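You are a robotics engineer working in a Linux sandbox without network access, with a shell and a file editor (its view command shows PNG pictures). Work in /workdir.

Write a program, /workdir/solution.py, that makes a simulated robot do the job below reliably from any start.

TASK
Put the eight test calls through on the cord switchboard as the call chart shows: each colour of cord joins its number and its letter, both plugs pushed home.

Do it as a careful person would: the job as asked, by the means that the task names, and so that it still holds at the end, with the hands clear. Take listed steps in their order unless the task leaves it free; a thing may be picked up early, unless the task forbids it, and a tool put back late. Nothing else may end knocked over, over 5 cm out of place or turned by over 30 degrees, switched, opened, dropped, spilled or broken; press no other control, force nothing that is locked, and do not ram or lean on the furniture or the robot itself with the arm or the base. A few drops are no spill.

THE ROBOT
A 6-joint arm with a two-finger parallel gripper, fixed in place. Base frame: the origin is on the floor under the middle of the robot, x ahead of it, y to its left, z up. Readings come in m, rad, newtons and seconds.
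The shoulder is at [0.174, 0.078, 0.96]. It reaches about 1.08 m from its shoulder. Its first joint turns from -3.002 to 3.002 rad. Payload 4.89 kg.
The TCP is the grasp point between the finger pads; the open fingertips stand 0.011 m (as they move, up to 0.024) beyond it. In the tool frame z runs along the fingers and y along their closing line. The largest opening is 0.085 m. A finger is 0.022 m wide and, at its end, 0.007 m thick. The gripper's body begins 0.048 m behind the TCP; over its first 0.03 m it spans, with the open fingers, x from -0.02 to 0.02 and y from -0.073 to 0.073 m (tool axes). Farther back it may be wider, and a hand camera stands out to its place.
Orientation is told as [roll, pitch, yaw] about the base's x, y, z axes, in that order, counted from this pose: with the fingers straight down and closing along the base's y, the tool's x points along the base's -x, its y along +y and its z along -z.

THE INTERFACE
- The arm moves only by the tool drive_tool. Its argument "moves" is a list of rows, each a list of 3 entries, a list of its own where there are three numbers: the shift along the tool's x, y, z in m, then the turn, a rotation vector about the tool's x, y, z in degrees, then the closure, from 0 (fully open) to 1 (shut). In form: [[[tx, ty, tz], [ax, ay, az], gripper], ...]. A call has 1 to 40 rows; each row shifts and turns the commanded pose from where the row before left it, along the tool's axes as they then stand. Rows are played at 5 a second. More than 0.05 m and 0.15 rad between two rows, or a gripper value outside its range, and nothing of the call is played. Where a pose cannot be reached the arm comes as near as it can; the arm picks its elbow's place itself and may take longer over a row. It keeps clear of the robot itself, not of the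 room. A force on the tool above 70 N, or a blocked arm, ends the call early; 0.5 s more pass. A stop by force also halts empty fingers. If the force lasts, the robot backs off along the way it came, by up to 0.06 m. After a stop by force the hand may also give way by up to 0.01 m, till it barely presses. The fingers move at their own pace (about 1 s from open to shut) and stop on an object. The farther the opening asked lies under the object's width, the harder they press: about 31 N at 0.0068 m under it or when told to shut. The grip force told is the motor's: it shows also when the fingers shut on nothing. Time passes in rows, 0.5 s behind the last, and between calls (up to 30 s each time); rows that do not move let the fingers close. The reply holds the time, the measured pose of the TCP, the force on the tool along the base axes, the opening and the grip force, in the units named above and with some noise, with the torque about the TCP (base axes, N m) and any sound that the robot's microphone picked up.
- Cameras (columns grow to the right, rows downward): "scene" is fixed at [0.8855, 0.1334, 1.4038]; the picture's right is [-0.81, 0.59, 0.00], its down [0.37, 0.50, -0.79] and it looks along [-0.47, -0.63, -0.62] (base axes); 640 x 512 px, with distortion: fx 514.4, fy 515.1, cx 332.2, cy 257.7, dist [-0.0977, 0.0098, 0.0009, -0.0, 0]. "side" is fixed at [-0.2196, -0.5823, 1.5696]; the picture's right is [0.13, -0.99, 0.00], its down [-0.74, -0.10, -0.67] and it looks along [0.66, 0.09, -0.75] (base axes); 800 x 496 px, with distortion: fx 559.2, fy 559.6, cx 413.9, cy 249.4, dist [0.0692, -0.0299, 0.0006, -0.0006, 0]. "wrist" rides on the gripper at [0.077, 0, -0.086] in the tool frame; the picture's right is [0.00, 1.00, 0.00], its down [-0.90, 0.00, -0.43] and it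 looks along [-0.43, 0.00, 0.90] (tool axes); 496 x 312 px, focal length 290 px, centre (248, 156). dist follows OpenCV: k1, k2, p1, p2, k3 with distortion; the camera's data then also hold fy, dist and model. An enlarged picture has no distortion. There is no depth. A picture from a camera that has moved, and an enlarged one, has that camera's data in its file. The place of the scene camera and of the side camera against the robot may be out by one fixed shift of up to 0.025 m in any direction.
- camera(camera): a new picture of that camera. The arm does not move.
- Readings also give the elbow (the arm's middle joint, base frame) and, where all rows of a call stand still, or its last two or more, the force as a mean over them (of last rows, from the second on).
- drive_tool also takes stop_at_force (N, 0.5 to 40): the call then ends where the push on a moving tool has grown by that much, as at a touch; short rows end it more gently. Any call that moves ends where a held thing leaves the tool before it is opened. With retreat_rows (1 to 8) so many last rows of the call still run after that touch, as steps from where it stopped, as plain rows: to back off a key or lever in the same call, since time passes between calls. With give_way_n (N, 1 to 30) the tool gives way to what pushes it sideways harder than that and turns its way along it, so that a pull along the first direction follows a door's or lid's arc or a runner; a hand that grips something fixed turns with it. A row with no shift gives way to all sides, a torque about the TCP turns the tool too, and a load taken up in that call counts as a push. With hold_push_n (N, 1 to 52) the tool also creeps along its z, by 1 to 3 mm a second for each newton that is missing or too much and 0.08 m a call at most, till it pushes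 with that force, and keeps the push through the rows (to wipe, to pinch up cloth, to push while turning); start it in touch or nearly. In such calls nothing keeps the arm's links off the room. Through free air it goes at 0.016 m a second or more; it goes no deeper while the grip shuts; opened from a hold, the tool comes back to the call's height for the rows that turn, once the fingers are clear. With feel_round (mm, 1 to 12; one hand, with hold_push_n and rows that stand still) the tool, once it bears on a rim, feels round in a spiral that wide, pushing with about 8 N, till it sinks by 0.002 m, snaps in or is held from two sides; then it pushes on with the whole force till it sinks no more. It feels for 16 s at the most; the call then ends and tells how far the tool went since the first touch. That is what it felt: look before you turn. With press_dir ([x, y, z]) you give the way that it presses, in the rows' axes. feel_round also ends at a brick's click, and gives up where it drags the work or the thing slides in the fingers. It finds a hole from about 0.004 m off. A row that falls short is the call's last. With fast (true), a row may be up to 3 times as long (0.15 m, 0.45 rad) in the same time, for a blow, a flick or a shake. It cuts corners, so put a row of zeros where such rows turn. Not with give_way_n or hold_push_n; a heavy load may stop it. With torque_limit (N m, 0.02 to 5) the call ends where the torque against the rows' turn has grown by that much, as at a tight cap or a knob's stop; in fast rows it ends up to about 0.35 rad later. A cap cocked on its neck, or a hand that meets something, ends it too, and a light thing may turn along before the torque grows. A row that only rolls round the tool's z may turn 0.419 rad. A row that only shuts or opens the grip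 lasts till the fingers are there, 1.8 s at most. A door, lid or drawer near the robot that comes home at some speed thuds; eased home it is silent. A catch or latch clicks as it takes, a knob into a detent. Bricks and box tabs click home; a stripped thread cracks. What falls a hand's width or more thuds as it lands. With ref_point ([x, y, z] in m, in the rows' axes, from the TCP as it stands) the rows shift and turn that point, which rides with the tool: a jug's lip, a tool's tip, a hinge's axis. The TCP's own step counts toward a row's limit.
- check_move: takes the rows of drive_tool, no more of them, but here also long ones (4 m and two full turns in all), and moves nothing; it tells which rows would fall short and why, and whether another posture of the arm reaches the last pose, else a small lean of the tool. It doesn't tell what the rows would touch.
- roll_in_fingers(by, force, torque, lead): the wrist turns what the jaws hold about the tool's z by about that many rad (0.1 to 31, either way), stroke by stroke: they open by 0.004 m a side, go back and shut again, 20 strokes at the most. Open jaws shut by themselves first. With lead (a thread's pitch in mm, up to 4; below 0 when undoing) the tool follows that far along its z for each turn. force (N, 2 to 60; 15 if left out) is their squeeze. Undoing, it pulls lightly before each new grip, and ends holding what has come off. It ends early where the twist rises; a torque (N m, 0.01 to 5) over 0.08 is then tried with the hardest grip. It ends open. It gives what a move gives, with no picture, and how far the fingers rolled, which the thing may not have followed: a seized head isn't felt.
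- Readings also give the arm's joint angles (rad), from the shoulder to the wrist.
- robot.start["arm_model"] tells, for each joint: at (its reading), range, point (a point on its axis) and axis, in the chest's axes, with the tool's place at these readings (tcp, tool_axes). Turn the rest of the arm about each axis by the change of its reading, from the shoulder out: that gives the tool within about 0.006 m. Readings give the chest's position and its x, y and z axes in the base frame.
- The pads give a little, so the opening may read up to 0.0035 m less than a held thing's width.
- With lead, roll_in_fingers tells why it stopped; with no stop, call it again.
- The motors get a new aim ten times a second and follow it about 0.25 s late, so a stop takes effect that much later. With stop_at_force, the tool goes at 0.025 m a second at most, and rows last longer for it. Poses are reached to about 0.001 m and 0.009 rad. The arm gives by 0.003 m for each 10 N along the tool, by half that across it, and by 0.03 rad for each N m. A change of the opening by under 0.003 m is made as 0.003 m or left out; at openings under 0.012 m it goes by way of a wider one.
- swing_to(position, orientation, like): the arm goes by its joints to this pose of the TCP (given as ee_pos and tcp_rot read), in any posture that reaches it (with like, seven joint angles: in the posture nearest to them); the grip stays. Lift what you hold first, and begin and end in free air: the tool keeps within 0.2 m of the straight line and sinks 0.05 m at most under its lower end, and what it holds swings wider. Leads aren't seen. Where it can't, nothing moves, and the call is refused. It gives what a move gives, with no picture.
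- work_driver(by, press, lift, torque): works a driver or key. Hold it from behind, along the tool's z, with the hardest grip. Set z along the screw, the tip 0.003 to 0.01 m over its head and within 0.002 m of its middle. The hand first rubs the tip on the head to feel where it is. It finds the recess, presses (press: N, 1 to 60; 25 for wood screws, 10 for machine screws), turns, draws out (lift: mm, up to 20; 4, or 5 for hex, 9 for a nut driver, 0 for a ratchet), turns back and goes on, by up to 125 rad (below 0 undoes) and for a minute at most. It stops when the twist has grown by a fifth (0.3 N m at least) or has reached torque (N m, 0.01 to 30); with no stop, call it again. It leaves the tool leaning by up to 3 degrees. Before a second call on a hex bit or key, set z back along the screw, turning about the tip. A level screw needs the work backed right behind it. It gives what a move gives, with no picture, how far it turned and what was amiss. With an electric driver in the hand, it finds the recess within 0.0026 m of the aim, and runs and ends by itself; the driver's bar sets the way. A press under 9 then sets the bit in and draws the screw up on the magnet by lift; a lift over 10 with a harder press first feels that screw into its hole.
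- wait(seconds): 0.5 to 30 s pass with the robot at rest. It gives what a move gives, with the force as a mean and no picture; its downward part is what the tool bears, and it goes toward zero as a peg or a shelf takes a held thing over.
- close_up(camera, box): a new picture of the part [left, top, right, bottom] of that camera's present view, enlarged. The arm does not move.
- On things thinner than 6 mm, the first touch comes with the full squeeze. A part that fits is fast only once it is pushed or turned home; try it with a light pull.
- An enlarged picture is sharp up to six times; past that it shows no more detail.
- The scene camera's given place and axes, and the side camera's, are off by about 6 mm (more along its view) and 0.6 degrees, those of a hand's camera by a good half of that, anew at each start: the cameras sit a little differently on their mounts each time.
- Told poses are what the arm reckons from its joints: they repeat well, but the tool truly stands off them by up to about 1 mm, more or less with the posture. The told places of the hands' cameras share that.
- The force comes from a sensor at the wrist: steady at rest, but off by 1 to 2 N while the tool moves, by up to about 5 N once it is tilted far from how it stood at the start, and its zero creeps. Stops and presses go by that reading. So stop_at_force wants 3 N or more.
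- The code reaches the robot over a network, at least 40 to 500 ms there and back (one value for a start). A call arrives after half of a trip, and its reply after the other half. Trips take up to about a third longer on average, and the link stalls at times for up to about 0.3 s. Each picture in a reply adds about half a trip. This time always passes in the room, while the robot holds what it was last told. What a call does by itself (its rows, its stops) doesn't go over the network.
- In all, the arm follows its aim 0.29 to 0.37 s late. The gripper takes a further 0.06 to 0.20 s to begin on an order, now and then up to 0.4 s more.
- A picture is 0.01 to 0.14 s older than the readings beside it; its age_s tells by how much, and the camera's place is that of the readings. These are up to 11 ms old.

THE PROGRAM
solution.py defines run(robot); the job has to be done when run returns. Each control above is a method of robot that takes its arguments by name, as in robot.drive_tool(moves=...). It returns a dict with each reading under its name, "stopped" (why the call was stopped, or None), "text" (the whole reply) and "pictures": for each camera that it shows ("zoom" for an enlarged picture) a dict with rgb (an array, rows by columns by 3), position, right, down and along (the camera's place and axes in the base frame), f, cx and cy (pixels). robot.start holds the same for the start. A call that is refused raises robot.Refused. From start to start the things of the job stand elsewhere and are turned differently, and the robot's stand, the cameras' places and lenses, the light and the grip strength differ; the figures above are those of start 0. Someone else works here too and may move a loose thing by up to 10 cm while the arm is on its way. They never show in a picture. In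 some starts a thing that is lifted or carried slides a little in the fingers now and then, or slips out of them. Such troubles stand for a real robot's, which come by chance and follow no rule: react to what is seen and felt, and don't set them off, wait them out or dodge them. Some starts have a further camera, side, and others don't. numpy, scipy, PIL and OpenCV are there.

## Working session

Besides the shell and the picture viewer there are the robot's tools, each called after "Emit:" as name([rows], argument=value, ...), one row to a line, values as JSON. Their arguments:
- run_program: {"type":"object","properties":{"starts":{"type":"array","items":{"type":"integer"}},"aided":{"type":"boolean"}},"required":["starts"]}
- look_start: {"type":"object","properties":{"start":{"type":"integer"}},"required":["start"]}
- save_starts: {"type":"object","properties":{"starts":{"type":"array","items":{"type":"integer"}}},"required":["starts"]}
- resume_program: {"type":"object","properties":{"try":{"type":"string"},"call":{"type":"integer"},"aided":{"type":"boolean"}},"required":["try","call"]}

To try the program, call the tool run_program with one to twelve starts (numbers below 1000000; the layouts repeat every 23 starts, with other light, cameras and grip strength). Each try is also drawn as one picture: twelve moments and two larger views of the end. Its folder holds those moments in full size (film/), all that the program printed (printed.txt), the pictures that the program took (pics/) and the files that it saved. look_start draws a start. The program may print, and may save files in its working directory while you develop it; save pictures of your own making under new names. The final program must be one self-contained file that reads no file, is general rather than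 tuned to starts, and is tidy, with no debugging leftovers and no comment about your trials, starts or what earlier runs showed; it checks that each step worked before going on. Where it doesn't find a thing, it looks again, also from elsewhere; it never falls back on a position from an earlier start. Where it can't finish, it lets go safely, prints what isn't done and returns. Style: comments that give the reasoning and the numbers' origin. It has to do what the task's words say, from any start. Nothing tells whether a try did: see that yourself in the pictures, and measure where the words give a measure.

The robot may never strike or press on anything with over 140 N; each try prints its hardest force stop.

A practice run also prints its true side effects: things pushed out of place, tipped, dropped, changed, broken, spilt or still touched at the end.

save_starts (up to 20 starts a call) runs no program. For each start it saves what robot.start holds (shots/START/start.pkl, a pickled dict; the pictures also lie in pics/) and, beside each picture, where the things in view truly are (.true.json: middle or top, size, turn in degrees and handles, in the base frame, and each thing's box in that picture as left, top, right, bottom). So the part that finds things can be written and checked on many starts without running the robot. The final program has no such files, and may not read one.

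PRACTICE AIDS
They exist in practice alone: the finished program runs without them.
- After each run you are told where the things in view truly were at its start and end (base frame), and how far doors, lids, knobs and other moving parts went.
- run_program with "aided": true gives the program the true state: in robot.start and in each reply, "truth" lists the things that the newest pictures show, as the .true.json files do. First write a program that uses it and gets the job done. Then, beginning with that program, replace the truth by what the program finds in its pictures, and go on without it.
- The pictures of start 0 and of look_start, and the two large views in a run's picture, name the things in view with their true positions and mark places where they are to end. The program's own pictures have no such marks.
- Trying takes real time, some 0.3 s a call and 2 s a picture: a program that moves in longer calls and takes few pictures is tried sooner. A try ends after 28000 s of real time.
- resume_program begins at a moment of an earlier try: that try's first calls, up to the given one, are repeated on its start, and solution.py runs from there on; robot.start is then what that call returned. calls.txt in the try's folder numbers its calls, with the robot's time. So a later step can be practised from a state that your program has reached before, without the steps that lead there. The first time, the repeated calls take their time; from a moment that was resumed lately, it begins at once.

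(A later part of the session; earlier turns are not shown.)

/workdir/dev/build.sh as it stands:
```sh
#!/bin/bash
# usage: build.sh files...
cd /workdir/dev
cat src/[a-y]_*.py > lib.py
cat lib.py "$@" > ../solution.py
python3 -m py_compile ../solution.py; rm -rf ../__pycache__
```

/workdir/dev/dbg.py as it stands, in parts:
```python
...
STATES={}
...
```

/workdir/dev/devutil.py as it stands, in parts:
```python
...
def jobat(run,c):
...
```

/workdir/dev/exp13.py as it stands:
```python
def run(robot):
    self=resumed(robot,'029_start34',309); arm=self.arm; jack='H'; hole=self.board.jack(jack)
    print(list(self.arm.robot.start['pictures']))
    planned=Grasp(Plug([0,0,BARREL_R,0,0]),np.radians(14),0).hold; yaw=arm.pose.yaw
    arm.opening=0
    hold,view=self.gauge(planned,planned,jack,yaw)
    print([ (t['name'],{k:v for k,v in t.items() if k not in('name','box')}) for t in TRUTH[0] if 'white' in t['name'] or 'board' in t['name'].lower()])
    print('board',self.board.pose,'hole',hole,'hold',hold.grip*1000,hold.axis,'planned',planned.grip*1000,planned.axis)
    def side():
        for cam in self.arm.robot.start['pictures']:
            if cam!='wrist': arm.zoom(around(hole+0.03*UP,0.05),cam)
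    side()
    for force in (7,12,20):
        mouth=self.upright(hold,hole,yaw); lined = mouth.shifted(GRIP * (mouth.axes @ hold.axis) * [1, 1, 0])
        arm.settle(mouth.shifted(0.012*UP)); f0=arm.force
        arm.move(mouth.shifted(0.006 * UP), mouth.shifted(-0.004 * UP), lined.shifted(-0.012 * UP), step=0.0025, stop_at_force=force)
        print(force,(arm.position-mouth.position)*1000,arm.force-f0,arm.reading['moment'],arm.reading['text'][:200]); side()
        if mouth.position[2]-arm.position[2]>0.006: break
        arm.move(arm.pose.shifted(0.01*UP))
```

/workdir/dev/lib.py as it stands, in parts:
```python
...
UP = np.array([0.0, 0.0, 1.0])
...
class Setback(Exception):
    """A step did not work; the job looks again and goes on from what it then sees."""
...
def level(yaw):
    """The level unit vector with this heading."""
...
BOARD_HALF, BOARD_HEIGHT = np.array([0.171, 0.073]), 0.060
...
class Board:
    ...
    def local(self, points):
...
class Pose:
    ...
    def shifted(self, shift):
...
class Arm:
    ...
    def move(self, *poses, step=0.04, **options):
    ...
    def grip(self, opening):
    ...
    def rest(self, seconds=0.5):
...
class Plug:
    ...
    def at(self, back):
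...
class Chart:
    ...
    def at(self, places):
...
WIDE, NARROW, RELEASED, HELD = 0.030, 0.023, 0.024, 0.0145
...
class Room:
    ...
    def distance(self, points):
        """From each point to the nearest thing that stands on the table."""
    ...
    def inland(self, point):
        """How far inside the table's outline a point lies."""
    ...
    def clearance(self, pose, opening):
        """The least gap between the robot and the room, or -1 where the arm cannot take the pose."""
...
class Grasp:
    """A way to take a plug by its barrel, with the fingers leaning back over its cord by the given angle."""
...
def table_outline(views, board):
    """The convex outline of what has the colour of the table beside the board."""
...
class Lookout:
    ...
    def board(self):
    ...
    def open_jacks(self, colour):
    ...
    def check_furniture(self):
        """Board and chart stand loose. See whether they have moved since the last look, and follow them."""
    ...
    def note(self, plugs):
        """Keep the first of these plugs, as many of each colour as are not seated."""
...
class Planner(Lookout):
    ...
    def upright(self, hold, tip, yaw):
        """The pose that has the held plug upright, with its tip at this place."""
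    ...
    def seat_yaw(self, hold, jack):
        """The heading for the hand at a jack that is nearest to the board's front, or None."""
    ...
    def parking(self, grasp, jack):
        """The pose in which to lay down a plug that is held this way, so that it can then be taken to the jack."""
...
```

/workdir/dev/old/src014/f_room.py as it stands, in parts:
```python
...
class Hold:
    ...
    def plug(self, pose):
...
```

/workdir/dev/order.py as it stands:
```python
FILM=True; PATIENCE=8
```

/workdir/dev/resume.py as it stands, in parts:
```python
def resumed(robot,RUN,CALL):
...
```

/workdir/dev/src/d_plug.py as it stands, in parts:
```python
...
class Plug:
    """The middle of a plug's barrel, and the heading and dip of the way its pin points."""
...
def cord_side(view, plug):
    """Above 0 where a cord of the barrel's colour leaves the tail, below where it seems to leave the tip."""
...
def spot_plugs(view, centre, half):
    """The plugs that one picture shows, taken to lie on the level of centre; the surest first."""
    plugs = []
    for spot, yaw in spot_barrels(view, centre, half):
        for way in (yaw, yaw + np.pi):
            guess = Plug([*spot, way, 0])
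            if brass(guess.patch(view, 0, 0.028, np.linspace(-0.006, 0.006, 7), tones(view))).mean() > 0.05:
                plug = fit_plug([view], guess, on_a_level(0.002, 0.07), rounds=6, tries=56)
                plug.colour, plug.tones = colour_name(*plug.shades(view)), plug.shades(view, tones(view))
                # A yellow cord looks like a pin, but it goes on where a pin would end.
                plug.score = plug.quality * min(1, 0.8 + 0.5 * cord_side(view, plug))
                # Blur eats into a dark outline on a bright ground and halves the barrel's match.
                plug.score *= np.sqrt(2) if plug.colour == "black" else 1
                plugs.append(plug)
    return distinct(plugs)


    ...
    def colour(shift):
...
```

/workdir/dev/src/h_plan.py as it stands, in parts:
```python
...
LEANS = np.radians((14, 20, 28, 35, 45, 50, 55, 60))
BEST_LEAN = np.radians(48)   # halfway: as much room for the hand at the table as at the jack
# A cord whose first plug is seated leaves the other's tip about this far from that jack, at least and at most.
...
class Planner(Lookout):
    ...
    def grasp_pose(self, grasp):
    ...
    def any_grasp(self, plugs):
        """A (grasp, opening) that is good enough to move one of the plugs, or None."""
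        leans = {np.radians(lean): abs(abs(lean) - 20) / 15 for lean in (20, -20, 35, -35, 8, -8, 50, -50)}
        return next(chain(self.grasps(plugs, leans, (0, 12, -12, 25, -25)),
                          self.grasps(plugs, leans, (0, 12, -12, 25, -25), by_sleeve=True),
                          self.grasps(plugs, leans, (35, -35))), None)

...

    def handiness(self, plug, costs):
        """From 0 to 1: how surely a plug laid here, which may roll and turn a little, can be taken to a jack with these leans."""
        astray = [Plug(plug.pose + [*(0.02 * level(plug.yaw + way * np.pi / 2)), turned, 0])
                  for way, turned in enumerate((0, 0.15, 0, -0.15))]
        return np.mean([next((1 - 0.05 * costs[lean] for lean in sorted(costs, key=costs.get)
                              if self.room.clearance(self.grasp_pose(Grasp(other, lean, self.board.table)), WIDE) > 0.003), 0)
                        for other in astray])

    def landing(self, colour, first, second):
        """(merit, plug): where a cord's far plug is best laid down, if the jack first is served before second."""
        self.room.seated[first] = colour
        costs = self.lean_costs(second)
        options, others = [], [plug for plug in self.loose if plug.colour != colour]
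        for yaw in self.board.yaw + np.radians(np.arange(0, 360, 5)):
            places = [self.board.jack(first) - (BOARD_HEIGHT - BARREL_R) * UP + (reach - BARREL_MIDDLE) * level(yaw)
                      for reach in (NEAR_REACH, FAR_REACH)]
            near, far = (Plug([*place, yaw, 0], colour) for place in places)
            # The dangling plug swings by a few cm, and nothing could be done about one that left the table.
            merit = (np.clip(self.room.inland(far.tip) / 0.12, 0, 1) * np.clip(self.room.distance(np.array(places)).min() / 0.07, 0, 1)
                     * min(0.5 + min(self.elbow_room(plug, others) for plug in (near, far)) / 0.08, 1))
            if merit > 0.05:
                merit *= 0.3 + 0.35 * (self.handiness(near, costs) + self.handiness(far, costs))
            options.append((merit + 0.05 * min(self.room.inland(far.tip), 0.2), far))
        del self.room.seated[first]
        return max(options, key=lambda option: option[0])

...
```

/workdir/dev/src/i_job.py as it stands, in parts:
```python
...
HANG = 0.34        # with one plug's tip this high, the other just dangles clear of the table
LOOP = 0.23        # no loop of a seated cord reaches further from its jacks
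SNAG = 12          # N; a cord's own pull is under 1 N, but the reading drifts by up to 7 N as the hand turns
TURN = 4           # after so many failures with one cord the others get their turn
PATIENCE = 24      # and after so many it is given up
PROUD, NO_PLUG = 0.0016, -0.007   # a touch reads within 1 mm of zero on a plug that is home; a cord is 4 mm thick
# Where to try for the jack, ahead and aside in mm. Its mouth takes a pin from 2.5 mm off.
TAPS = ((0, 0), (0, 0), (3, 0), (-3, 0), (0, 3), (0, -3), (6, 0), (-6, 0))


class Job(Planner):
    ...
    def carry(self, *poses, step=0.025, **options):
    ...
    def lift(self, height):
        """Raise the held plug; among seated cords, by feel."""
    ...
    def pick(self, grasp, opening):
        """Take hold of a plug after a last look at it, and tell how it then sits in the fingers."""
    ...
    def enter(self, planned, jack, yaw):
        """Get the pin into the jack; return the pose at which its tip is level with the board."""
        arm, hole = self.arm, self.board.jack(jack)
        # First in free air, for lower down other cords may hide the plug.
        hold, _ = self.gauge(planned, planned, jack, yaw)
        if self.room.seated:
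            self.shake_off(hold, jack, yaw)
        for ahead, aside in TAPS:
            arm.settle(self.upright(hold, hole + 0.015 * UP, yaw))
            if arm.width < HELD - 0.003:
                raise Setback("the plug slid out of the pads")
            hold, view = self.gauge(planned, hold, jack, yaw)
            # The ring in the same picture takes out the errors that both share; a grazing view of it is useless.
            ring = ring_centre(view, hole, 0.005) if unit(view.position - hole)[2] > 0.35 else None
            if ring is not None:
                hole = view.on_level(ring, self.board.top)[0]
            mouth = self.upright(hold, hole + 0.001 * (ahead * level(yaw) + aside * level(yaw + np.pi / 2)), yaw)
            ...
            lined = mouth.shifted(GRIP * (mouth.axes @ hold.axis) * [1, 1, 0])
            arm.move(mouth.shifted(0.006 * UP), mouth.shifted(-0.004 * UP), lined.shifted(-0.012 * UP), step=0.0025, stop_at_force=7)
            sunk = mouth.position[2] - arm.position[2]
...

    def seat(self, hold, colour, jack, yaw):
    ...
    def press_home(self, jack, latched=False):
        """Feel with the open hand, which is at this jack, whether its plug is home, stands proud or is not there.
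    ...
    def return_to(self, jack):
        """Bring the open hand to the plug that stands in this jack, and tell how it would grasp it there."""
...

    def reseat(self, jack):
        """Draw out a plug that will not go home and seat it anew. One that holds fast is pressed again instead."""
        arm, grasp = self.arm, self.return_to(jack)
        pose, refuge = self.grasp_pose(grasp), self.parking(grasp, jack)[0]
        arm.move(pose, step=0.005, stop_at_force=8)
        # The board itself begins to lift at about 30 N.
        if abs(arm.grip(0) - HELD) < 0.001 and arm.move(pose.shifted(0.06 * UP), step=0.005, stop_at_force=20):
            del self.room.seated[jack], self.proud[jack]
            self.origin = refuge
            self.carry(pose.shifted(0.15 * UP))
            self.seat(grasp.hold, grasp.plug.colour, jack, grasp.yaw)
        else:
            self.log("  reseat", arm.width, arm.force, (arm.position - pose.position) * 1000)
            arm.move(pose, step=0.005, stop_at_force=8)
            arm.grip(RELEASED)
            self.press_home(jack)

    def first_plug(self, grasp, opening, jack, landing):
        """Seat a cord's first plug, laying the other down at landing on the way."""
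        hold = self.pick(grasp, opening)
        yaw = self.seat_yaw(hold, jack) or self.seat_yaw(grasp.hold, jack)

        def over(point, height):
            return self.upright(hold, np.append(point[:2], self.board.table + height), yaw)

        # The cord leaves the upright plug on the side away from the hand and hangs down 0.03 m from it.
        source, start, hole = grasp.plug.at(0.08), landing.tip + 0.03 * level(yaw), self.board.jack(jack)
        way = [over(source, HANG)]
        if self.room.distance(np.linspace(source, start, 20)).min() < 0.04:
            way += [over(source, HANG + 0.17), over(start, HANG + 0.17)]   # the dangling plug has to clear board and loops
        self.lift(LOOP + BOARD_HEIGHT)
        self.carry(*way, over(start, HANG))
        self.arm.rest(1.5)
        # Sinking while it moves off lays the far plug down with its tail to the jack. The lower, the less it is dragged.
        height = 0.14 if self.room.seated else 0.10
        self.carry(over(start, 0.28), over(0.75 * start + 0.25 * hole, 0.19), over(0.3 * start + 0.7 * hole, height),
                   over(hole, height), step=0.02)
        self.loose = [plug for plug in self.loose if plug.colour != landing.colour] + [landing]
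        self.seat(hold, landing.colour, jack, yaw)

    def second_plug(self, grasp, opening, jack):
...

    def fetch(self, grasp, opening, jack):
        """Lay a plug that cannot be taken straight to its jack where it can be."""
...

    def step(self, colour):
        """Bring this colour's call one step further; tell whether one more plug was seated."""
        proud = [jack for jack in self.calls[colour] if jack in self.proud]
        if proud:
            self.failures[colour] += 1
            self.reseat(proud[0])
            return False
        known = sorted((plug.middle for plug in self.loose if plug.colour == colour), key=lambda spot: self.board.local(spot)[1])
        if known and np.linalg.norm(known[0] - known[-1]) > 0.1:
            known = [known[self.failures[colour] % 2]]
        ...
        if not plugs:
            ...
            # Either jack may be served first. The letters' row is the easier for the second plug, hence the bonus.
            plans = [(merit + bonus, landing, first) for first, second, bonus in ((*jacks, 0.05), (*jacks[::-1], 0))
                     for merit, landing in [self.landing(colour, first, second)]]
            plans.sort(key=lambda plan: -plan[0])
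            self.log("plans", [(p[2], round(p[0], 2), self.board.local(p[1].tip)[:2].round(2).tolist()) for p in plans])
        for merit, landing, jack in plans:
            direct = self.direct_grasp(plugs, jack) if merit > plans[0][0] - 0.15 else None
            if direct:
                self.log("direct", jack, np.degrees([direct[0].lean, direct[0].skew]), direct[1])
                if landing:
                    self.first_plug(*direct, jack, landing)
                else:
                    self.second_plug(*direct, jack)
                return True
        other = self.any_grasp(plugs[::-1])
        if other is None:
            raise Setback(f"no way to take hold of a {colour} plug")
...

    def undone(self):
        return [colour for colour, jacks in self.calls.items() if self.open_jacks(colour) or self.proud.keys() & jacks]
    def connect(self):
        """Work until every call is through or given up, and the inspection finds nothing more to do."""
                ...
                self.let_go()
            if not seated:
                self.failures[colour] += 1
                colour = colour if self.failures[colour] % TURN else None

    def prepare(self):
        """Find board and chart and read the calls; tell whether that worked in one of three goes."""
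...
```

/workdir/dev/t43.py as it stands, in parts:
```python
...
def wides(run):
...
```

```bash
cd /workdir/dev; python3 - <<'E'
p='src/d_plug.py'; s=open(p).read()
old='''                plug.score = plug.quality * min(1, 0.8 + 0.5 * cord_side(view, plug))
'''
new='''                plug.score = plug.quality * np.clip(0.8 + 0.5 * cord_side(view, plug), 0 if plug.colour == "yellow" else 0.65, 1)
'''
assert old in s; s=s.replace(old,new)
s=s.replace('''                # A yellow cord looks like a pin, but it goes on where a pin would end.
''','''                # A yellow cord looks like a pin, but it goes on where a pin would end. Other cords only curl there by chance.
''')
open(p,'w').write(s)

p='src/h_plan.py'; s=open(p).read()
a=s.index('    def handiness'); b=s.index('    def landing')
s=s[:a]+'''    def handiness(self, plug, costs):
        """From 0 to 1: how surely a plug laid here, which may roll and turn a little, can be taken to a jack with these leans.

        It counts 0.3 where it would have to be moved first, and next to nothing where the hand cannot get at it."""
        worths = sorted([(1 - 0.05 * cost, lean) for lean, cost in costs.items()] + [(0.3, lean) for lean in MOVING_LEANS], reverse=True)
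        astray = [Plug(plug.pose + [*(0.02 * level(plug.yaw + way * np.pi / 2)), turned, 0])
                  for way, turned in enumerate((0, 0.15, 0, -0.15))]
        return np.prod([next((worth for worth, lean in worths
                              if self.room.clearance(self.grasp_pose(Grasp(other, lean, self.board.table)), WIDE) > 0.003), 0.01)
                        for other in astray]) ** 0.25

'''+s[b:]
old='''                merit *= 0.3 + 0.35 * (self.handiness(near, costs) + self.handiness(far, costs))
            options.append((merit + 0.05 * min(self.room.inland(far.tip), 0.2), far))
'''
new='''            if merit > 0:
                merit *= np.sqrt(self.handiness(near, costs) * self.handiness(far, costs))
            # After failures, chance has a say, so that a bad choice is not repeated for ever.
            merit *= self.random.uniform(0.9 ** self.failures[colour], 1)
            options.append((merit + 0.05 * min(self.room.inland(far.tip), 0.2), far))
'''
old='            if merit > 0.05:\n'+old
assert old in s; s=s.replace(old,new)
s=s.replace('''        leans = {np.radians(lean): abs(abs(lean) - 20) / 15 for lean in (20, -20, 35, -35, 8, -8, 50, -50)}
''','''        leans = {lean: 4 * abs(abs(lean) - MOVING_LEANS[0]) for lean in MOVING_LEANS}
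''')
s=s.replace('''BEST_LEAN =''','''MOVING_LEANS = np.radians((20, -20, 35, -35, 8, -8, 50, -50))   # good enough to move a plug on the table
BEST_LEAN =''',1)
open(p,'w').write(s)

p='src/i_job.py'; s=open(p).read()
old='''# Where to try for the jack, ahead and aside in mm. Its mouth takes a pin from 2.5 mm off.
TAPS = ((0, 0), (0, 0), (3, 0), (-3, 0), (0, 3), (0, -3), (6, 0), (-6, 0))
'''
new='''# Where to try for the jack, ahead and aside in mm, and with what force. Its mouth takes a pin from 2.5 mm off,
# though it may need over 7 N to guide it in; the plug begins to slide in the pads at 17 N.
TAPS = ((0, 0, 7), (0, 0, 13), (-3, 0, 13), (3, 0, 13), (0, 3, 13), (0, -3, 13), (-6, 0, 13), (6, 0, 13))
'''
assert old in s; s=s.replace(old,new)
s=s.replace('for ahead, aside in TAPS:','for ahead, aside, force in TAPS:').replace('lined.shifted(-0.012 * UP), step=0.0025, stop_at_force=7)','lined.shifted(-0.012 * UP), step=0.0025, stop_at_force=force)')
open(p,'w').write(s)
E
./build.sh order.py dbg.py
cat > t46.py <<'E'
from devutil import *
import sys,re,time
# replan landings of logged runs with the present code
for run in sys.argv[1:]:
    L=open(f'../runs/{run}/log.txt').read().split('\n'); out=[]; done=set()
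    import t43
    for k,l in enumerate(L):
        if ' plans ' in l:
            c=int(l[1:].split()[0]); colour=L[k-1].split()[3]
            if colour in done: continue
            done.add(colour)
            j=jobat(run,c); 
            if not out: outline=table_outline(t43.wides(run)[1],j.board)
            j.room.outline=outline; t=time.time(); a,b=j.calls[colour]
            new=[(f,*j.landing(colour,f,s)) for f,s in((a,b),(b,a))]
            old=re.findall(r"\('(.)', np.float64\(([\d.]+)\), (\[.*?\])",l)
            out.append('  %s old %s new %s %.1fs'%(colour[:3],' '.join('%s %s %s'%o for o in sorted(old)),' '.join('%s %.2f %s'%(f,m,j.board.local(p.tip)[:2].round(2).tolist()) for f,m,p in new),time.time()-t))
    print(run); print('\n'.join(out))
E
python3 t46.py 029_start37 029_start34 029_start48 029_start31
```

```text
029_start37
  gre old 4 0.33 [0.21, -0.2] B 0.51 [0.35, 0.03] new 4 0.08 [0.21, -0.2] B 0.49 [0.35, 0.08] 1.7s
  ora old 6 0.17 [0.17, -0.14] D 0.13 [0.24, 0.16] new 6 0.27 [-0.31, -0.03] D 0.14 [-0.16, 0.21] 1.8s
  blu old 2 0.94 [0.35, -0.01] A 0.84 [0.39, -0.01] new 2 0.83 [0.35, -0.01] A 0.78 [0.39, -0.01] 1.7s
  bla old 8 0.13 [-0.26, 0.18] G 0.14 [0.1, 0.18] new 8 0.95 [-0.38, 0.03] G 0.86 [-0.35, 0.01] 1.5s
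  whi old 5 0.15 [0.2, -0.16] H 0.11 [0.06, 0.18] new 5 0.07 [-0.06, 0.21] H 0.76 [-0.39, 0.04] 1.7s
  yel old 3 0.46 [0.24, -0.21] F 0.09 [0.16, 0.16] new 3 0.36 [0.24, -0.21] F 0.19 [-0.31, 0.01] 1.9s
  pur old 7 0.1 [0.13, -0.14] E 0.09 [0.2, 0.16] new 7 0.54 [-0.34, 0.03] E 0.11 [-0.22, 0.18] 1.5s
  red old 1 1.02 [0.39, -0.06] C 0.23 [0.31, 0.03] new 1 0.95 [0.39, -0.04] C 0.21 [0.31, 0.03] 2.0s
029_start34
  gre old 4 0.67 [-0.12, -0.24] B 0.69 [0.35, 0.04] new 4 0.57 [-0.12, -0.24] B 0.66 [0.35, 0.04] 1.4s
  ora old 6 0.77 [0.1, -0.23] D 0.35 [0.04, -0.21] new 6 0.68 [0.1, -0.23] D 0.29 [0.04, -0.21] 1.7s
  bla old 8 0.99 [-0.37, -0.12] G 0.61 [-0.35, 0.04] new 8 0.91 [-0.37, -0.12] G 0.59 [-0.35, 0.04] 1.5s
  whi old 5 0.54 [0.11, -0.25] H 0.41 [-0.39, 0.06] new 5 0.46 [0.11, -0.25] H 0.34 [-0.39, 0.06] 1.6s
  yel old 3 0.44 [-0.12, -0.21] F 0.2 [-0.06, -0.22] new 3 0.36 [-0.12, -0.21] F 0.20 [-0.06, -0.22] 1.7s
  pur old 7 0.83 [0.08, -0.21] E 0.2 [-0.02, -0.22] new 7 0.69 [0.08, -0.21] E 0.20 [-0.02, -0.22] 1.6s
  red old 1 0.95 [0.39, -0.01] C 0.36 [0.31, 0.01] new 1 0.85 [0.39, -0.01] C 0.31 [0.31, 0.01] 1.7s
  blu old 2 0.7 [0.35, -0.06] A 0.68 [0.39, 0.03] new 2 0.55 [0.35, -0.06] A 0.60 [0.39, 0.03] 1.6s
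029_start48
  bla old 8 0.71 [-0.39, -0.04] G 0.62 [-0.35, 0.06] new 8 0.65 [-0.39, -0.04] G 0.59 [-0.35, 0.06] 1.9s
  whi old 5 0.75 [-0.2, -0.21] H 0.6 [-0.39, -0.01] new 5 0.61 [-0.2, -0.21] H 0.56 [-0.39, -0.01] 1.9s
  red old 1 1.02 [0.39, -0.08] C 0.28 [0.25, 0.2] new 1 0.95 [0.39, -0.08] C 0.25 [0.25, 0.2] 2.0s
  gre old 4 0.32 [-0.17, -0.2] B 0.29 [0.35, 0.08] new 4 0.24 [-0.16, -0.21] B 0.25 [0.35, 0.08] 1.8s
  ora old 6 0.77 [-0.24, -0.21] D 0.19 [0.2, 0.21] new 6 0.62 [-0.24, -0.21] D 0.17 [0.21, 0.2] 2.2s
  yel old 3 0.33 [-0.14, -0.18] F 0.2 [-0.08, -0.21] new 3 0.24 [-0.13, -0.2] F 0.20 [-0.08, -0.21] 2.4s
  blu old 2 0.69 [0.34, 0.03] A 0.65 [0.39, -0.01] new 2 0.54 [0.34, 0.03] A 0.55 [0.39, -0.01] 2.1s
  pur old 7 0.69 [-0.35, 0.01] E 0.18 [-0.06, -0.21] new 7 0.54 [-0.35, 0.01] E 0.16 [0.17, 0.2] 2.6s
029_start31
  gre old 4 0.83 [0.08, -0.28] B 0.63 [0.35, -0.01] new 4 0.76 [0.08, -0.28] B 0.61 [0.35, 0.01] 1.7s
  ora old 6 0.99 [0.07, -0.25] D 0.42 [0.02, -0.22] new 6 0.92 [0.07, -0.25] D 0.35 [0.02, -0.22] 2.1s
  blu old 2 0.93 [0.29, -0.2] A 0.64 [0.39, -0.01] new 2 0.82 [0.29, -0.2] A 0.59 [0.39, -0.01] 1.6s
  bla old 8 0.98 [0.02, -0.23] G 0.67 [-0.33, -0.05] new 8 0.88 [0.02, -0.23] G 0.62 [-0.33, -0.05] 2.0s
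  yel old 3 0.69 [0.24, -0.21] F 0.2 [-0.06, -0.22] new 3 0.57 [0.24, -0.21] F 0.20 [-0.06, -0.22] 2.0s
  pur old 7 0.88 [0.03, -0.25] E 0.2 [-0.02, -0.22] new 7 0.80 [0.03, -0.25] E 0.20 [-0.02, -0.22] 1.8s
  red old 1 1.03 [0.37, -0.12] C 0.2 [0.3, -0.03] new 1 0.96 [0.37, -0.12] C 0.20 [0.06, -0.22] 2.0s
  whi old 5 1.0 [0.11, -0.25] H 0.31 [-0.39, 0.01] new 5 0.92 [0.11, -0.25] H 0.31 [-0.39, 0.01] 2.0s
```

```bash
cd /workdir/dev; python3 - <<'E'
p='src/i_job.py'; s=open(p).read()
a=s.index('    def reseat'); b=s.index('    def fetch')
s=s[:a]+'''    def reseat(self, jack):
        """Draw a plug out and seat it anew. That frees a pinched cord, and gives a loose far plug a new place."""
        arm, grasp = self.arm, self.return_to(jack)
        colour, pose, refuge = grasp.plug.colour, self.grasp_pose(grasp), self.parking(grasp, jack)[0]
        arm.move(pose, step=0.005, stop_at_force=8)
        if abs(arm.grip(0) - HELD) < 0.001 and arm.move(pose.shifted(0.06 * UP), step=0.005, stop_at_force=PULL):
            others = self.open_jacks(colour)
            del self.room.seated[jack]
            self.proud.pop(jack, None)
            self.origin = refuge
            self.plug_in(grasp, grasp.hold, jack, self.landing(colour, jack, *others)[1] if others else None)
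        else:
            self.log("  reseat", arm.width, arm.force, (arm.position - pose.position) * 1000)
            arm.move(pose, step=0.005, stop_at_force=8)
            arm.grip(RELEASED)
            self.press_home(jack)

    def trail(self, grasp, hold, jack, yaw, landing):
        """Take a cord's first plug to its jack by such a way that the other, which dangles, is laid down at landing."""
        def over(point, height):
            return self.upright(hold, np.append(point[:2], self.board.table + height), yaw)

        # The cord leaves the upright plug on the side away from the hand and hangs down 0.03 m from it.
        source, start, hole = grasp.plug.at(0.08), landing.tip + 0.03 * level(yaw), self.board.jack(jack)
        way = [over(source, HANG)]
        if self.room.distance(np.linspace(source * [1, 1, 0] + landing.tip[2] * UP, start, 20)).min() < 0.04:
            way += [over(source, HANG + 0.17), over(start, HANG + 0.17)]   # the dangling plug has to clear board and loops
        self.lift(LOOP + BOARD_HEIGHT)
        self.carry(*way, over(start, HANG))
        self.arm.rest(1.5)
        # Sinking while it moves off lays the far plug down with its tail to the jack. The lower, the less it is dragged.
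        height = 0.14 if self.room.seated else 0.10
        self.carry(over(start, 0.28), over(0.75 * start + 0.25 * hole, 0.19), over(0.3 * start + 0.7 * hole, height),
                   over(hole, height), step=0.02)

    def plug_in(self, grasp, hold, jack, landing):
        """Bring the held plug to its jack and seat it. A landing is given if its cord's other plug is loose."""
        colour, yaw = grasp.plug.colour, self.seat_yaw(hold, jack) or self.seat_yaw(grasp.hold, jack) or self.front
        if landing:
            self.trail(grasp, hold, jack, yaw, landing)
            self.loose = [plug for plug in self.loose if plug.colour != colour] + [landing]
        else:
            self.lift(0.22)
            self.carry(self.upright(hold, self.board.jack(jack) + 0.13 * UP, yaw))
        try:
            self.seat(hold, colour, jack, yaw)
        except Setback:
            if landing and self.origin:
                # On the way back to where it lay, the plug would drag the other one over the board.
                self.origin = self.parking(Grasp(Plug(landing.pose, colour), grasp.lean, self.board.table), jack)[0]
            raise
        self.note(self.loose)

'''+s[b:]
a=s.index('    def step'); b=s.index('        known = sorted(')
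s=s[:a]+'''    def step(self, colour):
        """Bring this colour's call one step further; tell whether one more plug was seated."""
        # A cord whose second plug has been out of reach or out of sight for two turns is begun afresh.
        afresh = len(self.open_jacks(colour)) == 1 and self.failures[colour] % (2 * TURN) == 2 * TURN - 1
        again = [jack for jack in self.calls[colour] if jack in (self.room.seated if afresh else self.proud)]
        if again:
            self.reseat(again[0])
            return False
'''+s[b:]
old=s[s.index('            plans = [(merit + bonus'):s.index('            plans.sort(')]
s=s.replace(old,'''            plans = [(merit * bonus, landing, first) for first, second, bonus in ((*jacks, 1.08), (*jacks[::-1], 1))
                     for merit, landing in [self.landing(colour, first, second)]]
''')
s=s.replace('if merit > plans[0][0] - 0.15 else None','if merit >= 0.75 * plans[0][0] else None')
old=s[s.index('                if landing:\n                    self.first_plug'):s.index('                return True\n        other')]
s=s.replace(old,'''                self.plug_in(direct[0], self.pick(*direct), jack, landing)
''')
s=s.replace('''TURN = 4 ''','''PULL = 22          # N; the board itself begins to lift at about 30 N
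TURN = 4 ''',1)
open(p,'w').write(s)
E
grep -n "failures" src/*.py | cut -c1-170; grep -n " push " ../runs/029_start30/log.txt ../runs/029_start26/log.txt ../runs/029_start33/log.txt | head -60 | cut -c1-100
cat > exp14.py <<'E'
def run(robot):
    import os
    RUN,CALL=EXP
    self=resumed(robot,RUN,CALL); arm=self.arm; self.check_furniture()
    for jack in list(self.room.seated)[:4]:
        grasp=self.return_to(jack); pose=self.grasp_pose(grasp)
        arm.move(pose, step=0.005, stop_at_force=8); arm.grip(0); f0=arm.force; out=[]
        for k in range(1,16):
            arm.move(pose.shifted(0.002*k*UP)); arm.rest(); out.append((round((arm.position-pose.position)[2]*1000,1),round((f0-arm.force)[2]),arm.reading.get('heard')))
            if (f0-arm.force)[2]>38 or (arm.position-pose.position)[2]>0.016: break
        print(jack,' '.join('%.0f:%d'%o[:2] for o in out),arm.width)
        arm.move(pose.shifted(-0.015*UP), step=0.003, stop_at_force=35); arm.grip(RELEASED); self.press_home(jack)
E
echo "EXP=('029_start30',236)" > expcfg.py; grep -n "furniture" ../runs/029_start30/log.txt | head -8
```

```text
src/h_plan.py:17:        self.failures = Counter()   # for each colour, the steps that seated nothing
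src/h_plan.py:67:        shuffle = 1.5 * self.failures[plugs[0].colour]
src/h_plan.py:119:            # After failures, chance has a say, so that a bad choice is not repeated for ever.
src/h_plan.py:120:            merit *= self.random.uniform(0.9 ** self.failures[colour], 1)
src/h_plan.py:136:                cost = np.linalg.norm(shift) + 0.5 * max(0, -shift @ plug.axis) + 0.02 * self.failures[plug.colour] * self.random.random()
src/h_plan.py:163:        return (self.failures[colour] // TURN, len(self.open_jacks(colour)), not sides, colour not in self.free,
src/i_job.py:9:TURN = 4           # after so many failures with one cord the others get their turn
src/i_job.py:295:        afresh = len(self.open_jacks(colour)) == 1 and self.failures[colour] % (2 * TURN) == 2 * TURN - 1
src/i_job.py:302:            known = [known[self.failures[colour] % 2]]
src/i_job.py:337:            pending = [name for name in self.undone() if self.failures[name] < PATIENCE]
src/i_job.py:358:                self.failures[colour] += 1
src/i_job.py:359:                colour = colour if self.failures[colour] % TURN else None
../runs/029_start30/log.txt:17:[67 t118] push 35.0 30 snap lean 14
../runs/029_start30/log.txt:28:[102 t192] push 32.6 28 snap lean 45
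../runs/029_start30/log.txt:42:[147 t285] push 31.2 28 snap lean 50
../runs/029_start30/log.txt:53:[182 t358] push 33.4 24 snap lean 45
../runs/029_start30/log.txt:67:[227 t450] push 31.1 28 snap lean 50
../runs/029_start30/log.txt:78:[262 t520] push 35.4 26 snap lean 35
../runs/029_start30/log.txt:92:[307 t616] push 33.9 20 snap lean 50
../runs/029_start30/log.txt:103:[342 t688] push 28.5 -6 None lean 50
../runs/029_start30/log.txt:158:[491 t1025] push 30.7 28 snap lean 50
../runs/029_start30/log.txt:169:[526 t1100] push 34.8 25 snap lean 45
../runs/029_start30/log.txt:183:[569 t1199] push 31.0 28 snap lean 50
../runs/029_start30/log.txt:194:[604 t1271] push 34.6 23 snap lean 35
../runs/029_start30/log.txt:217:[669 t1419] push 30.8 30 snap lean 45
../runs/029_start30/log.txt:228:[704 t1488] push 33.7 26 snap lean 45
../runs/029_start30/log.txt:242:[744 t1586] push 32.7 24 snap lean 60
../runs/029_start30/log.txt:253:[779 t1659] push 36.0 22 snap lean 35
../runs/029_start26/log.txt:17:[65 t107] push 30.7 31 snap lean 50
../runs/029_start26/log.txt:28:[100 t184] push 31.5 33 snap lean 35
../runs/029_start26/log.txt:42:[147 t283] push 31.0 30 snap lean 50
../runs/029_start26/log.txt:53:[182 t358] push 31.6 32 snap lean 35
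../runs/029_start26/log.txt:67:[229 t458] push 30.8 29 snap lean 50
../runs/029_start26/log.txt:78:[264 t532] push 31.7 30 snap lean 45
../runs/029_start26/log.txt:92:[312 t650] push 31.2 28 snap lean 50
../runs/029_start26/log.txt:103:[347 t727] push 31.7 33 snap lean 35
../runs/029_start26/log.txt:126:[414 t895] push 30.9 32 snap lean 45
../runs/029_start26/log.txt:137:[449 t972] push 31.8 34 snap lean 35
../runs/029_start26/log.txt:151:[493 t1079] push 25.8 -9 None lean 50
../runs/029_start26/log.txt:165:[542 t1171] push 31.9 33 snap lean 35
../runs/029_start26/log.txt:179:[585 t1272] push 30.7 33 snap lean 50
../runs/029_start26/log.txt:197:[637 t1378] push 31.3 28 snap lean 45
../runs/029_start26/log.txt:211:[677 t1478] push 30.8 29 snap lean 50
../runs/029_start26/log.txt:222:[712 t1552] push 31.5 31 snap lean 45
../runs/029_start33/log.txt:17:[65 t107] push 30.7 34 snap lean 50
../runs/029_start33/log.txt:28:[100 t181] push 32.9 33 snap lean 35
../runs/029_start33/log.txt:42:[146 t284] push 30.7 35 snap lean 50
../runs/029_start33/log.txt:53:[181 t363] push 33.3 33 snap lean 35
../runs/029_start33/log.txt:67:[226 t466] push 31.7 32 snap lean 50
../runs/029_start33/log.txt:78:[261 t545] push 31.1 32 snap lean 45
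../runs/029_start33/log.txt:92:[306 t644] push 30.7 31 snap lean 50
../runs/029_start33/log.txt:103:[341 t720] push 33.5 33 snap lean 35
../runs/029_start33/log.txt:117:[386 t825] push 30.6 33 snap lean 50
../runs/029_start33/log.txt:128:[421 t903] push 31.0 2 snap lean 35
../runs/029_start33/log.txt:142:[466 t1014] push 31.2 31 snap lean 50
../runs/029_start33/log.txt:153:[501 t1093] push 32.6 35 snap lean 35
../runs/029_start33/log.txt:167:[544 t1197] push 31.4 32 snap lean 50
../runs/029_start33/log.txt:178:[579 t1275] push 31.3 35 snap lean 45
../runs/029_start33/log.txt:192:[619 t1377] push 30.8 32 snap lean 50
../runs/029_start33/log.txt:203:[654 t1454] push 31.9 32 snap lean 45
5:[24 t33] furniture 1.00 0.0 chart 1.00
19:[79 t142] furniture 0.97 0.4 chart 0.93
30:[114 t214] furniture 0.97 0.3 chart 0.94
44:[159 t307] furniture 0.94 0.4 chart 0.95
55:[194 t379] furniture 0.94 0.2 chart 0.89
69:[239 t470] furniture 0.91 0.6 chart 0.98
80:[274 t542] furniture 0.91 0.3 chart 0.99
94:[319 t637] furniture 0.90 0.2 chart 0.99
```

```bash
cd /workdir/dev; python3 - <<'E'
p='src/i_job.py'; s=open(p).read()
old=s[s.index('            if not seated:\n                self.failures[colour] += 1'):s.index('    def prepare')]
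s=s.replace(old,'''            self.failures[colour] = 0 if seated else self.failures[colour] + 1
            if not seated and self.failures[colour] % TURN == 0:
                colour = None

''')
open(p,'w').write(s)
p='src/h_plan.py'; s=open(p).read()
s=s.replace("# for each colour, the steps that seated nothing","# for each colour, the steps since the last that seated a plug")
open(p,'w').write(s)
E
echo "EXP=('029_start30',194)" > expcfg.py; ./build.sh order.py dbg.py resume.py expcfg.py exp14.py
```

```text
(no output)
```

Emit:
resume_program(try="029_start30", call=194, aided=true)

```text
start 30: the program ran to its end; ended at 642 s after 182 calls; force stops 0; side effects: none; picture: runs/031_start30/film.png
truly, at the start (base frame, m): red patch cord middle [0.251, -0.83, 0.743]; red patch plug middle [0.304, -0.719, 0.747], turned -36.0 degrees; red patch plug middle [0.34, -0.745, 0.747], turned 144.0 degrees; blue patch cord middle [0.805, -0.361, 0.743]; blue patch plug middle [0.703, -0.431, 0.747], turned 135.0 degrees; blue patch plug middle [0.734, -0.462, 0.747], turned 135.0 degrees; yellow patch cord middle [0.423, -0.888, 0.743]; yellow patch plug middle [0.484, -0.78, 0.747], turned 141.0 degrees; yellow patch plug middle [0.518, -0.808, 0.747], turned -40.0 degrees; green patch cord middle [0.723, -0.257, 0.744]; green patch plug middle [0.605, -0.301, 0.747], turned 117.0 degrees; green patch plug middle [0.626, -0.331, 0.747], turned 124.0 degrees; white patch cord middle [0.801, -0.467, 0.743]; white patch plug middle [0.709, -0.551, 0.747], turned -38.0 degrees; white patch plug middle [0.744, -0.578, 0.747], turned 143.0 degrees; orange patch cord middle [0.298, -0.913, 0.743]
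truly, at the end (base frame, m): red patch cord middle [0.251, -0.83, 0.743]; red patch plug middle [0.304, -0.719, 0.747], turned -36.0 degrees; red patch plug middle [0.34, -0.745, 0.747], turned 144.0 degrees; blue patch cord middle [0.636, -0.492, 0.824]; blue patch plug middle [0.572, -0.442, 0.807], turned 60.0 degrees; blue patch plug middle [0.594, -0.519, 0.807], turned 137.0 degrees; yellow patch cord middle [0.423, -0.888, 0.743]; yellow patch plug middle [0.484, -0.78, 0.747], turned 141.0 degrees; yellow patch plug middle [0.518, -0.808, 0.747], turned -40.0 degrees; green patch cord middle [0.723, -0.257, 0.744]; green patch plug middle [0.605, -0.301, 0.747], turned 117.0 degrees; green patch plug middle [0.626, -0.331, 0.747], turned 124.0 degrees; white patch cord middle [0.805, -0.467, 0.743]; white patch plug middle [0.713, -0.546, 0.747], turned 143.0 degrees; white patch plug middle [0.744, -0.578, 0.747], turned 143.0 degrees; orange patch cord middle [0.543, -0.59, 0.84]
6 1:3 1:10 1:15 4:15 7:13 7:15 10:14 17:-2 0.0144
D 0:3 0:11 0:16 2:18 4:18 6:18 8:18 10:18 17:2 0.0144
2 -1:7 -1:14 1:16 2:16 4:16 6:16 8:17 16:7 0.0144
A -0:7 0:13 2:14 5:14 6:14 8:14 14:1 14:4 16:4 0.0144
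```

```bash
cd /workdir/dev; sed -i 's/^PULL = 22 .*/PULL = 24          # N; a plug comes out at 15 to 18 N, and the board itself begins to lift at about 30 N/' src/i_job.py; grep -v "raise\|pregrasp\|gauge\|enter\|grip\|push" ../runs/029_start37/log.txt | grep -v survey | cut -c1-130 | awk 'NR>12' | grep -v "furniture\|plans" | tail -75
```

```text
[229 t527] MISS -0.0 ring None
[243 t551]   touch 2 [-0.26, 0.73, -0.2] None 0.0084
[252 t572] located blue [([0.331, -0.041], 15, 0)]
[252 t572] direct A [35.0, 0.0] 0.03
[278 t638]   touch A [-0.07, 0.15, -0.21] None 0.0092
[297 t681] located black [([-0.203, 0.201], -8, 0), ([-0.209, 0.157], -8, 0)]
[297 t681] direct G [50.0, 0.0] 0.03
[325 t754]   touch G [-0.03, 0.39, -0.09] None 0.0084
[334 t775] located black [([0.056, 0.18], 54, 21)]
[334 t775] direct 8 [50.0, 0.0] 0.03
[360 t838]   touch 8 [-0.57, -0.67, 0.01] None 0.0084
[379 t879] located white [([0.161, -0.191], -145, 1), ([0.185, -0.228], -145, 2)]
[379 t879] direct 5 [35.0, 0.0] 0.03
[407 t960]   touch 5 [-0.19, 0.27, -0.01] None 0.0084
[416 t980] located white [([0.18, -0.181], -23, 0)]
[416 t980] SETBACK white no way to take hold of a white plug
[424 t991] located white [([0.181, -0.18], -23, 0)]
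[424 t991] SETBACK white no way to take hold of a white plug
[432 t1004] located white [([0.18, -0.181], -23, 0)]
[432 t1004] SETBACK white no way to take hold of a white plug
[440 t1015] located white [([0.18, -0.181], -23, 0)]
[440 t1015] SETBACK white no way to take hold of a white plug
[460 t1058] located yellow [([-0.207, -0.052], -2, 0), ([-0.208, -0.096], -2, 0)]
[460 t1058] fetch [-20.0, 0.0] 0.03 
[460 t1058] fetch to [-0.2, -0.02] -22
[480 t1113] located yellow [([-0.209, -0.109], -22, 0), ([-0.192, -0.012], -14, 0)]
[480 t1113] direct 3 [60.0, -8.0] 0.03
[510 t1205]   touch 3 [-0.27, 0.36, 0.18] None 0.0084
[519 t1224] located yellow [([0.255, -0.22], -33, 0)]
[519 t1224] direct F [35.0, 0.0] 0.03
[545 t1295]   touch F [-0.04, -0.04, -0.31] None 0.0088
[566 t1352] located purple [([0.201, 0.053], 178, 0), ([0.203, 0.097], 178, 0)]
[566 t1352] direct 7 [50.0, 0.0] 0.03
[594 t1436]   touch 7 [-0.82, -0.75, 0.01] None 0.0088
[603 t1454] located purple [([0.127, -0.115], 9, -25)]
[603 t1454] SETBACK purple no way to take hold of a purple plug
[611 t1465] located purple [([0.131, -0.118], 8, -9)]
[611 t1465] SETBACK purple no way to take hold of a purple plug
[619 t1479] located purple [([0.132, -0.128], -4, 0)]
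[619 t1479] SETBACK purple no way to take hold of a purple plug
[627 t1490] located purple [([0.131, -0.118], 7, -8)]
[627 t1490] SETBACK purple no way to take hold of a purple plug
[647 t1534] located red [([-0.219, 0.116], 1, 0), ([-0.218, 0.072], 1, 0)]
[647 t1534] direct 1 [45.0, 0.0] 0.03
[676 t1624]   touch 1 [-0.52, -0.1, 3.92] None 0.0084
[683 t1636] PRESS 1 [0.05, 0.17, -0.58] snap 0.0088
[690 t1648]   touch 1 [-0.16, -0.04, 0.02] None 0.0084
[699 t1670] located red [([0.364, -0.045], 16, 0)]
[699 t1670] direct C [45.0, 0.0] 0.03
[725 t1735]   touch C [-0.33, 0.04, -0.18] None 0.0084
[746 t1780] located white [([0.173, -0.176], -24, 0)]
[746 t1780] SETBACK white no way to take hold of a white plug
[754 t1791] located white [([0.172, -0.175], -24, 3)]
[754 t1791] SETBACK white no way to take hold of a white plug
[762 t1804] located white [([0.173, -0.176], -24, 0)]
[762 t1804] SETBACK white no way to take hold of a white plug
[770 t1816] located white [([0.172, -0.175], -25, 3)]
[770 t1816] SETBACK white no way to take hold of a white plug
[790 t1854] located orange [([0.17, -0.109], -4, 6)]
[790 t1854] SETBACK orange no way to take hold of a orange plug
[798 t1866] located orange [([0.17, -0.109], -2, 0)]
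[798 t1866] SETBACK orange no way to take hold of a orange plug
[806 t1880] located orange [([0.17, -0.109], -4, 5)]
[806 t1880] SETBACK orange no way to take hold of a orange plug
[814 t1892] located orange [([0.17, -0.109], -3, 4)]
[814 t1892] SETBACK orange no way to take hold of a orange plug
[834 t1930] located purple [([0.132, -0.129], -3, 0)]
[834 t1930] SETBACK purple no way to take hold of a purple plug
[842 t1942] located purple [([0.132, -0.128], -3, 0)]
[842 t1942] SETBACK purple no way to take hold of a purple plug
[850 t1954] located purple [([0.132, -0.128], -3, 0)]
[850 t1954] SETBACK purple no way to take hold of a purple plug
[858 t1968] located purple [([0.132, -0.128], -3, 0)]
[858 t1968] SETBACK purple no way to take hold of a purple plug
[866 t1986] doubtful [] of 13
```

```bash
cd /workdir/dev; python3 - <<'E'
p='src/i_job.py'; s=open(p).read()
a=s.index('    def step'); b=s.index('        known = sorted(')
s=s[:a]+'''    def step(self, colour):
        """Bring this colour's call one step further; tell whether one more plug was seated."""
        proud, seated = ([jack for jack in self.calls[colour] if jack in kind] for kind in (self.proud, self.room.seated))
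        # A cord whose second plug has failed for two turns is begun afresh.
        if proud or seated and (self.failures[colour] + 1) % (2 * TURN) == 0:
            self.reseat((proud or seated)[0])
            return False
'''+s[b:]
old=s[s.index('        if other is None:'):s.index('    def undone')]
s=s.replace(old,'''        if other:
            self.log("fetch", np.degrees([other[0].lean, other[0].skew]), other[1], "SLEEVE" * other[0].by_sleeve)
            self.fetch(*other, plans[0][2])
        elif seated:
            self.log("REHANG", colour)
            self.reseat(seated[0])
        else:
            raise Setback(f"no way to take hold of a {colour} plug")
        return False

''')
open(p,'w').write(s)
s=open('dbg.py').read()
s=s.replace("'SNAG',","'SNAG','REHANG',"); open('dbg.py','w').write(s)
E
cat > exp15.py <<'E'
def run(robot):
    self=resumed(robot,'029_start37',742); self.room.outline=None; self.loose=[]
    try: self.connect()
    except Exception: traceback.print_exc(limit=-3)
    pickle.dump(STATES,open('states.pkl','wb')); print(len(self.room.seated),dict(CNT),SETB)
E
grep -n "^\[7[2-4][0-9] " ../runs/029_start37/log.txt | cut -c1-100; sed -n 740,744p ../runs/029_start37/calls.txt; ./build.sh order.py dbg.py resume.py exp15.py
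```

```text
233:[725 t1735]   touch C [-0.33, 0.04, -0.18] None 0.0084
234:[730 t1749] furniture 0.74 0.6 chart 0.94
235:[742 t1773] survey whi0.75 ora0.49 pur0.69 covered {'orange', 'white', 'purple'}
236:[746 t1780]   raise 0.88 0.90 z 0.6 dip 3.6
237:[746 t1780] located white [([0.173, -0.176], -24, 0)]
238:[746 t1780] SETBACK white no way to take hold of a white plug
740 1769.0 s close_up
741 1772.9 s drive_tool
742 1773.3 s close_up
743 1777.2 s drive_tool
744 1777.7 s close_up
```

Emit:
resume_program(try="029_start37", call=742, aided=true)

```text
start 37: the program ran to its end; ended at 6232 s after 1926 calls; force stops 1, the hardest at 70 N; side effects: none; picture: runs/032_start37/film.png
truly, at the start (base frame, m): red patch cord middle [0.229, -0.828, 0.743]; red patch plug middle [0.294, -0.724, 0.747], turned -43.0 degrees; red patch plug middle [0.327, -0.753, 0.747], turned 138.0 degrees; blue patch cord middle [0.792, -0.351, 0.743]; blue patch plug middle [0.703, -0.437, 0.747], turned 145.0 degrees; blue patch plug middle [0.739, -0.463, 0.747], turned 145.0 degrees; yellow patch cord middle [0.352, -0.93, 0.743]; yellow patch plug middle [0.424, -0.829, 0.747], turned 135.0 degrees; yellow patch plug middle [0.454, -0.86, 0.747], turned -46.0 degrees; green patch cord middle [0.704, -0.228, 0.743]; green patch plug middle [0.608, -0.306, 0.747], turned -41.0 degrees; green patch plug middle [0.641, -0.335, 0.747], turned 139.0 degrees; white patch cord middle [0.851, -0.479, 0.743]; white patch plug middle [0.81, -0.596, 0.747], turned -10.0 degrees; white patch plug middle [0.853, -0.603, 0.747], turned 171.0 degrees; orange patch cord middle [0.27, -0.902, 0.743]
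truly, at the end (base frame, m): red patch cord middle [0.535, -0.659, 0.87]; red patch plug middle [0.584, -0.608, 0.807], turned -55.0 degrees; red patch plug middle [0.478, -0.6, 0.807], turned -92.0 degrees; blue patch cord middle [0.593, -0.604, 0.815]; blue patch plug middle [0.541, -0.552, 0.807], turned 73.0 degrees; blue patch plug middle [0.552, -0.632, 0.807], turned 129.0 degrees; yellow patch cord middle [0.415, -0.707, 0.853]; yellow patch plug middle [0.519, -0.656, 0.807], turned -56.0 degrees; yellow patch plug middle [0.342, -0.618, 0.77], turned 1.0 degrees; green patch cord middle [0.539, -0.658, 0.831]; green patch plug middle [0.488, -0.68, 0.807], turned 95.0 degrees; green patch plug middle [0.509, -0.576, 0.807], turned 123.0 degrees; white patch cord middle [0.542, -0.731, 0.784]; white patch plug middle [0.456, -0.704, 0.807], turned 127.0 degrees; white patch plug middle [0.693, -0.658, 0.747], turned 110.0 degrees; orange patch cord middle [0.409, -0.728, 0.811]
12 {'REHANG': 5, 'SNAG': 1} ['whi:no free place on', 'whi:no free place on', 'whi:no free place on', 'whi:no free place on', 'ora:plug left finger', 'ora:no place to look', 'ora:no place to look', 'ora:no place to look', 'Non:no place to look', 'Non:no place to look', 'Non:no place to look', 'Non:no place to look', 'Non:no place to look', 'Non:no place to look', 'Non:no place to look', 'Non:no place to look', 'Non:no place to look', 'Non:no place to look', 'Non:no place to look', 'Non:no place to look', 'Non:no place to look', 'Non:no place to look', 'Non:no place to look', 'Non:no place to look', 'Non:no place to look', 'Non:no place to look', 'Non:no place to look', 'Non:no place to look', 'Non:no place to look', 'Non:no place to look', 'Non:no place to look', 'Non:no place to look',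 'Non:no place to look', 'Non:no place to look', 'Non:no place to look', 'Non:no place to look', 'Non:no place to look', 'Non:no place to look', 'Non:no place to look', 'Non:no place to look', 'Non:no place to look', 'Non:no place to look', 'Non:no place to look', 'Non:no place to look', 'Non:no place to look', 'Non:no place to look', 'Non:no place to look', 'Non:no place to look', 'Non:no place to look', 'Non:no place to look', 'Non:no place to look', 'Non:no place to look', 'Non:no place to look', 'Non:no place to look', 'Non:no place to look', 'Non:no place to look', 'Non:no place to look', 'Non:no place to look', 'Non:no place to look', 'Non:no place to look', 'Non:no place to look', 'Non:no place to look', 'Non:no place to look', 'Non:no place to look', 'Non:no place to look', 'Non:no place to look', 'Non:no place to look', 'Non:no place to look', 'Non:no place to look', 'Non:no place to look', 'Non:no place to look', 'Non:no place to look', 'Non:no place to look', 'Non:no place to look', 'Non:no place to look', 'Non:no place to look', 'Non:no place to look', 'Non:no place to look', 'Non:no place to look', 'Non:no place to look', 'Non:no place to look', 'Non:no place to look', 'Non:no place to look', 'Non:no place to look', 'Non:no place to look', 'Non:no place to look', 'Non:no place to look', 'Non:no place to look', 'Non:no place to look', 'Non:no place to look', 'Non:no place to look', 'Non:no place to look', 'Non:no place to look', 'Non:no place to look', 'Non:no place to look', 'Non:no place to look']
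```

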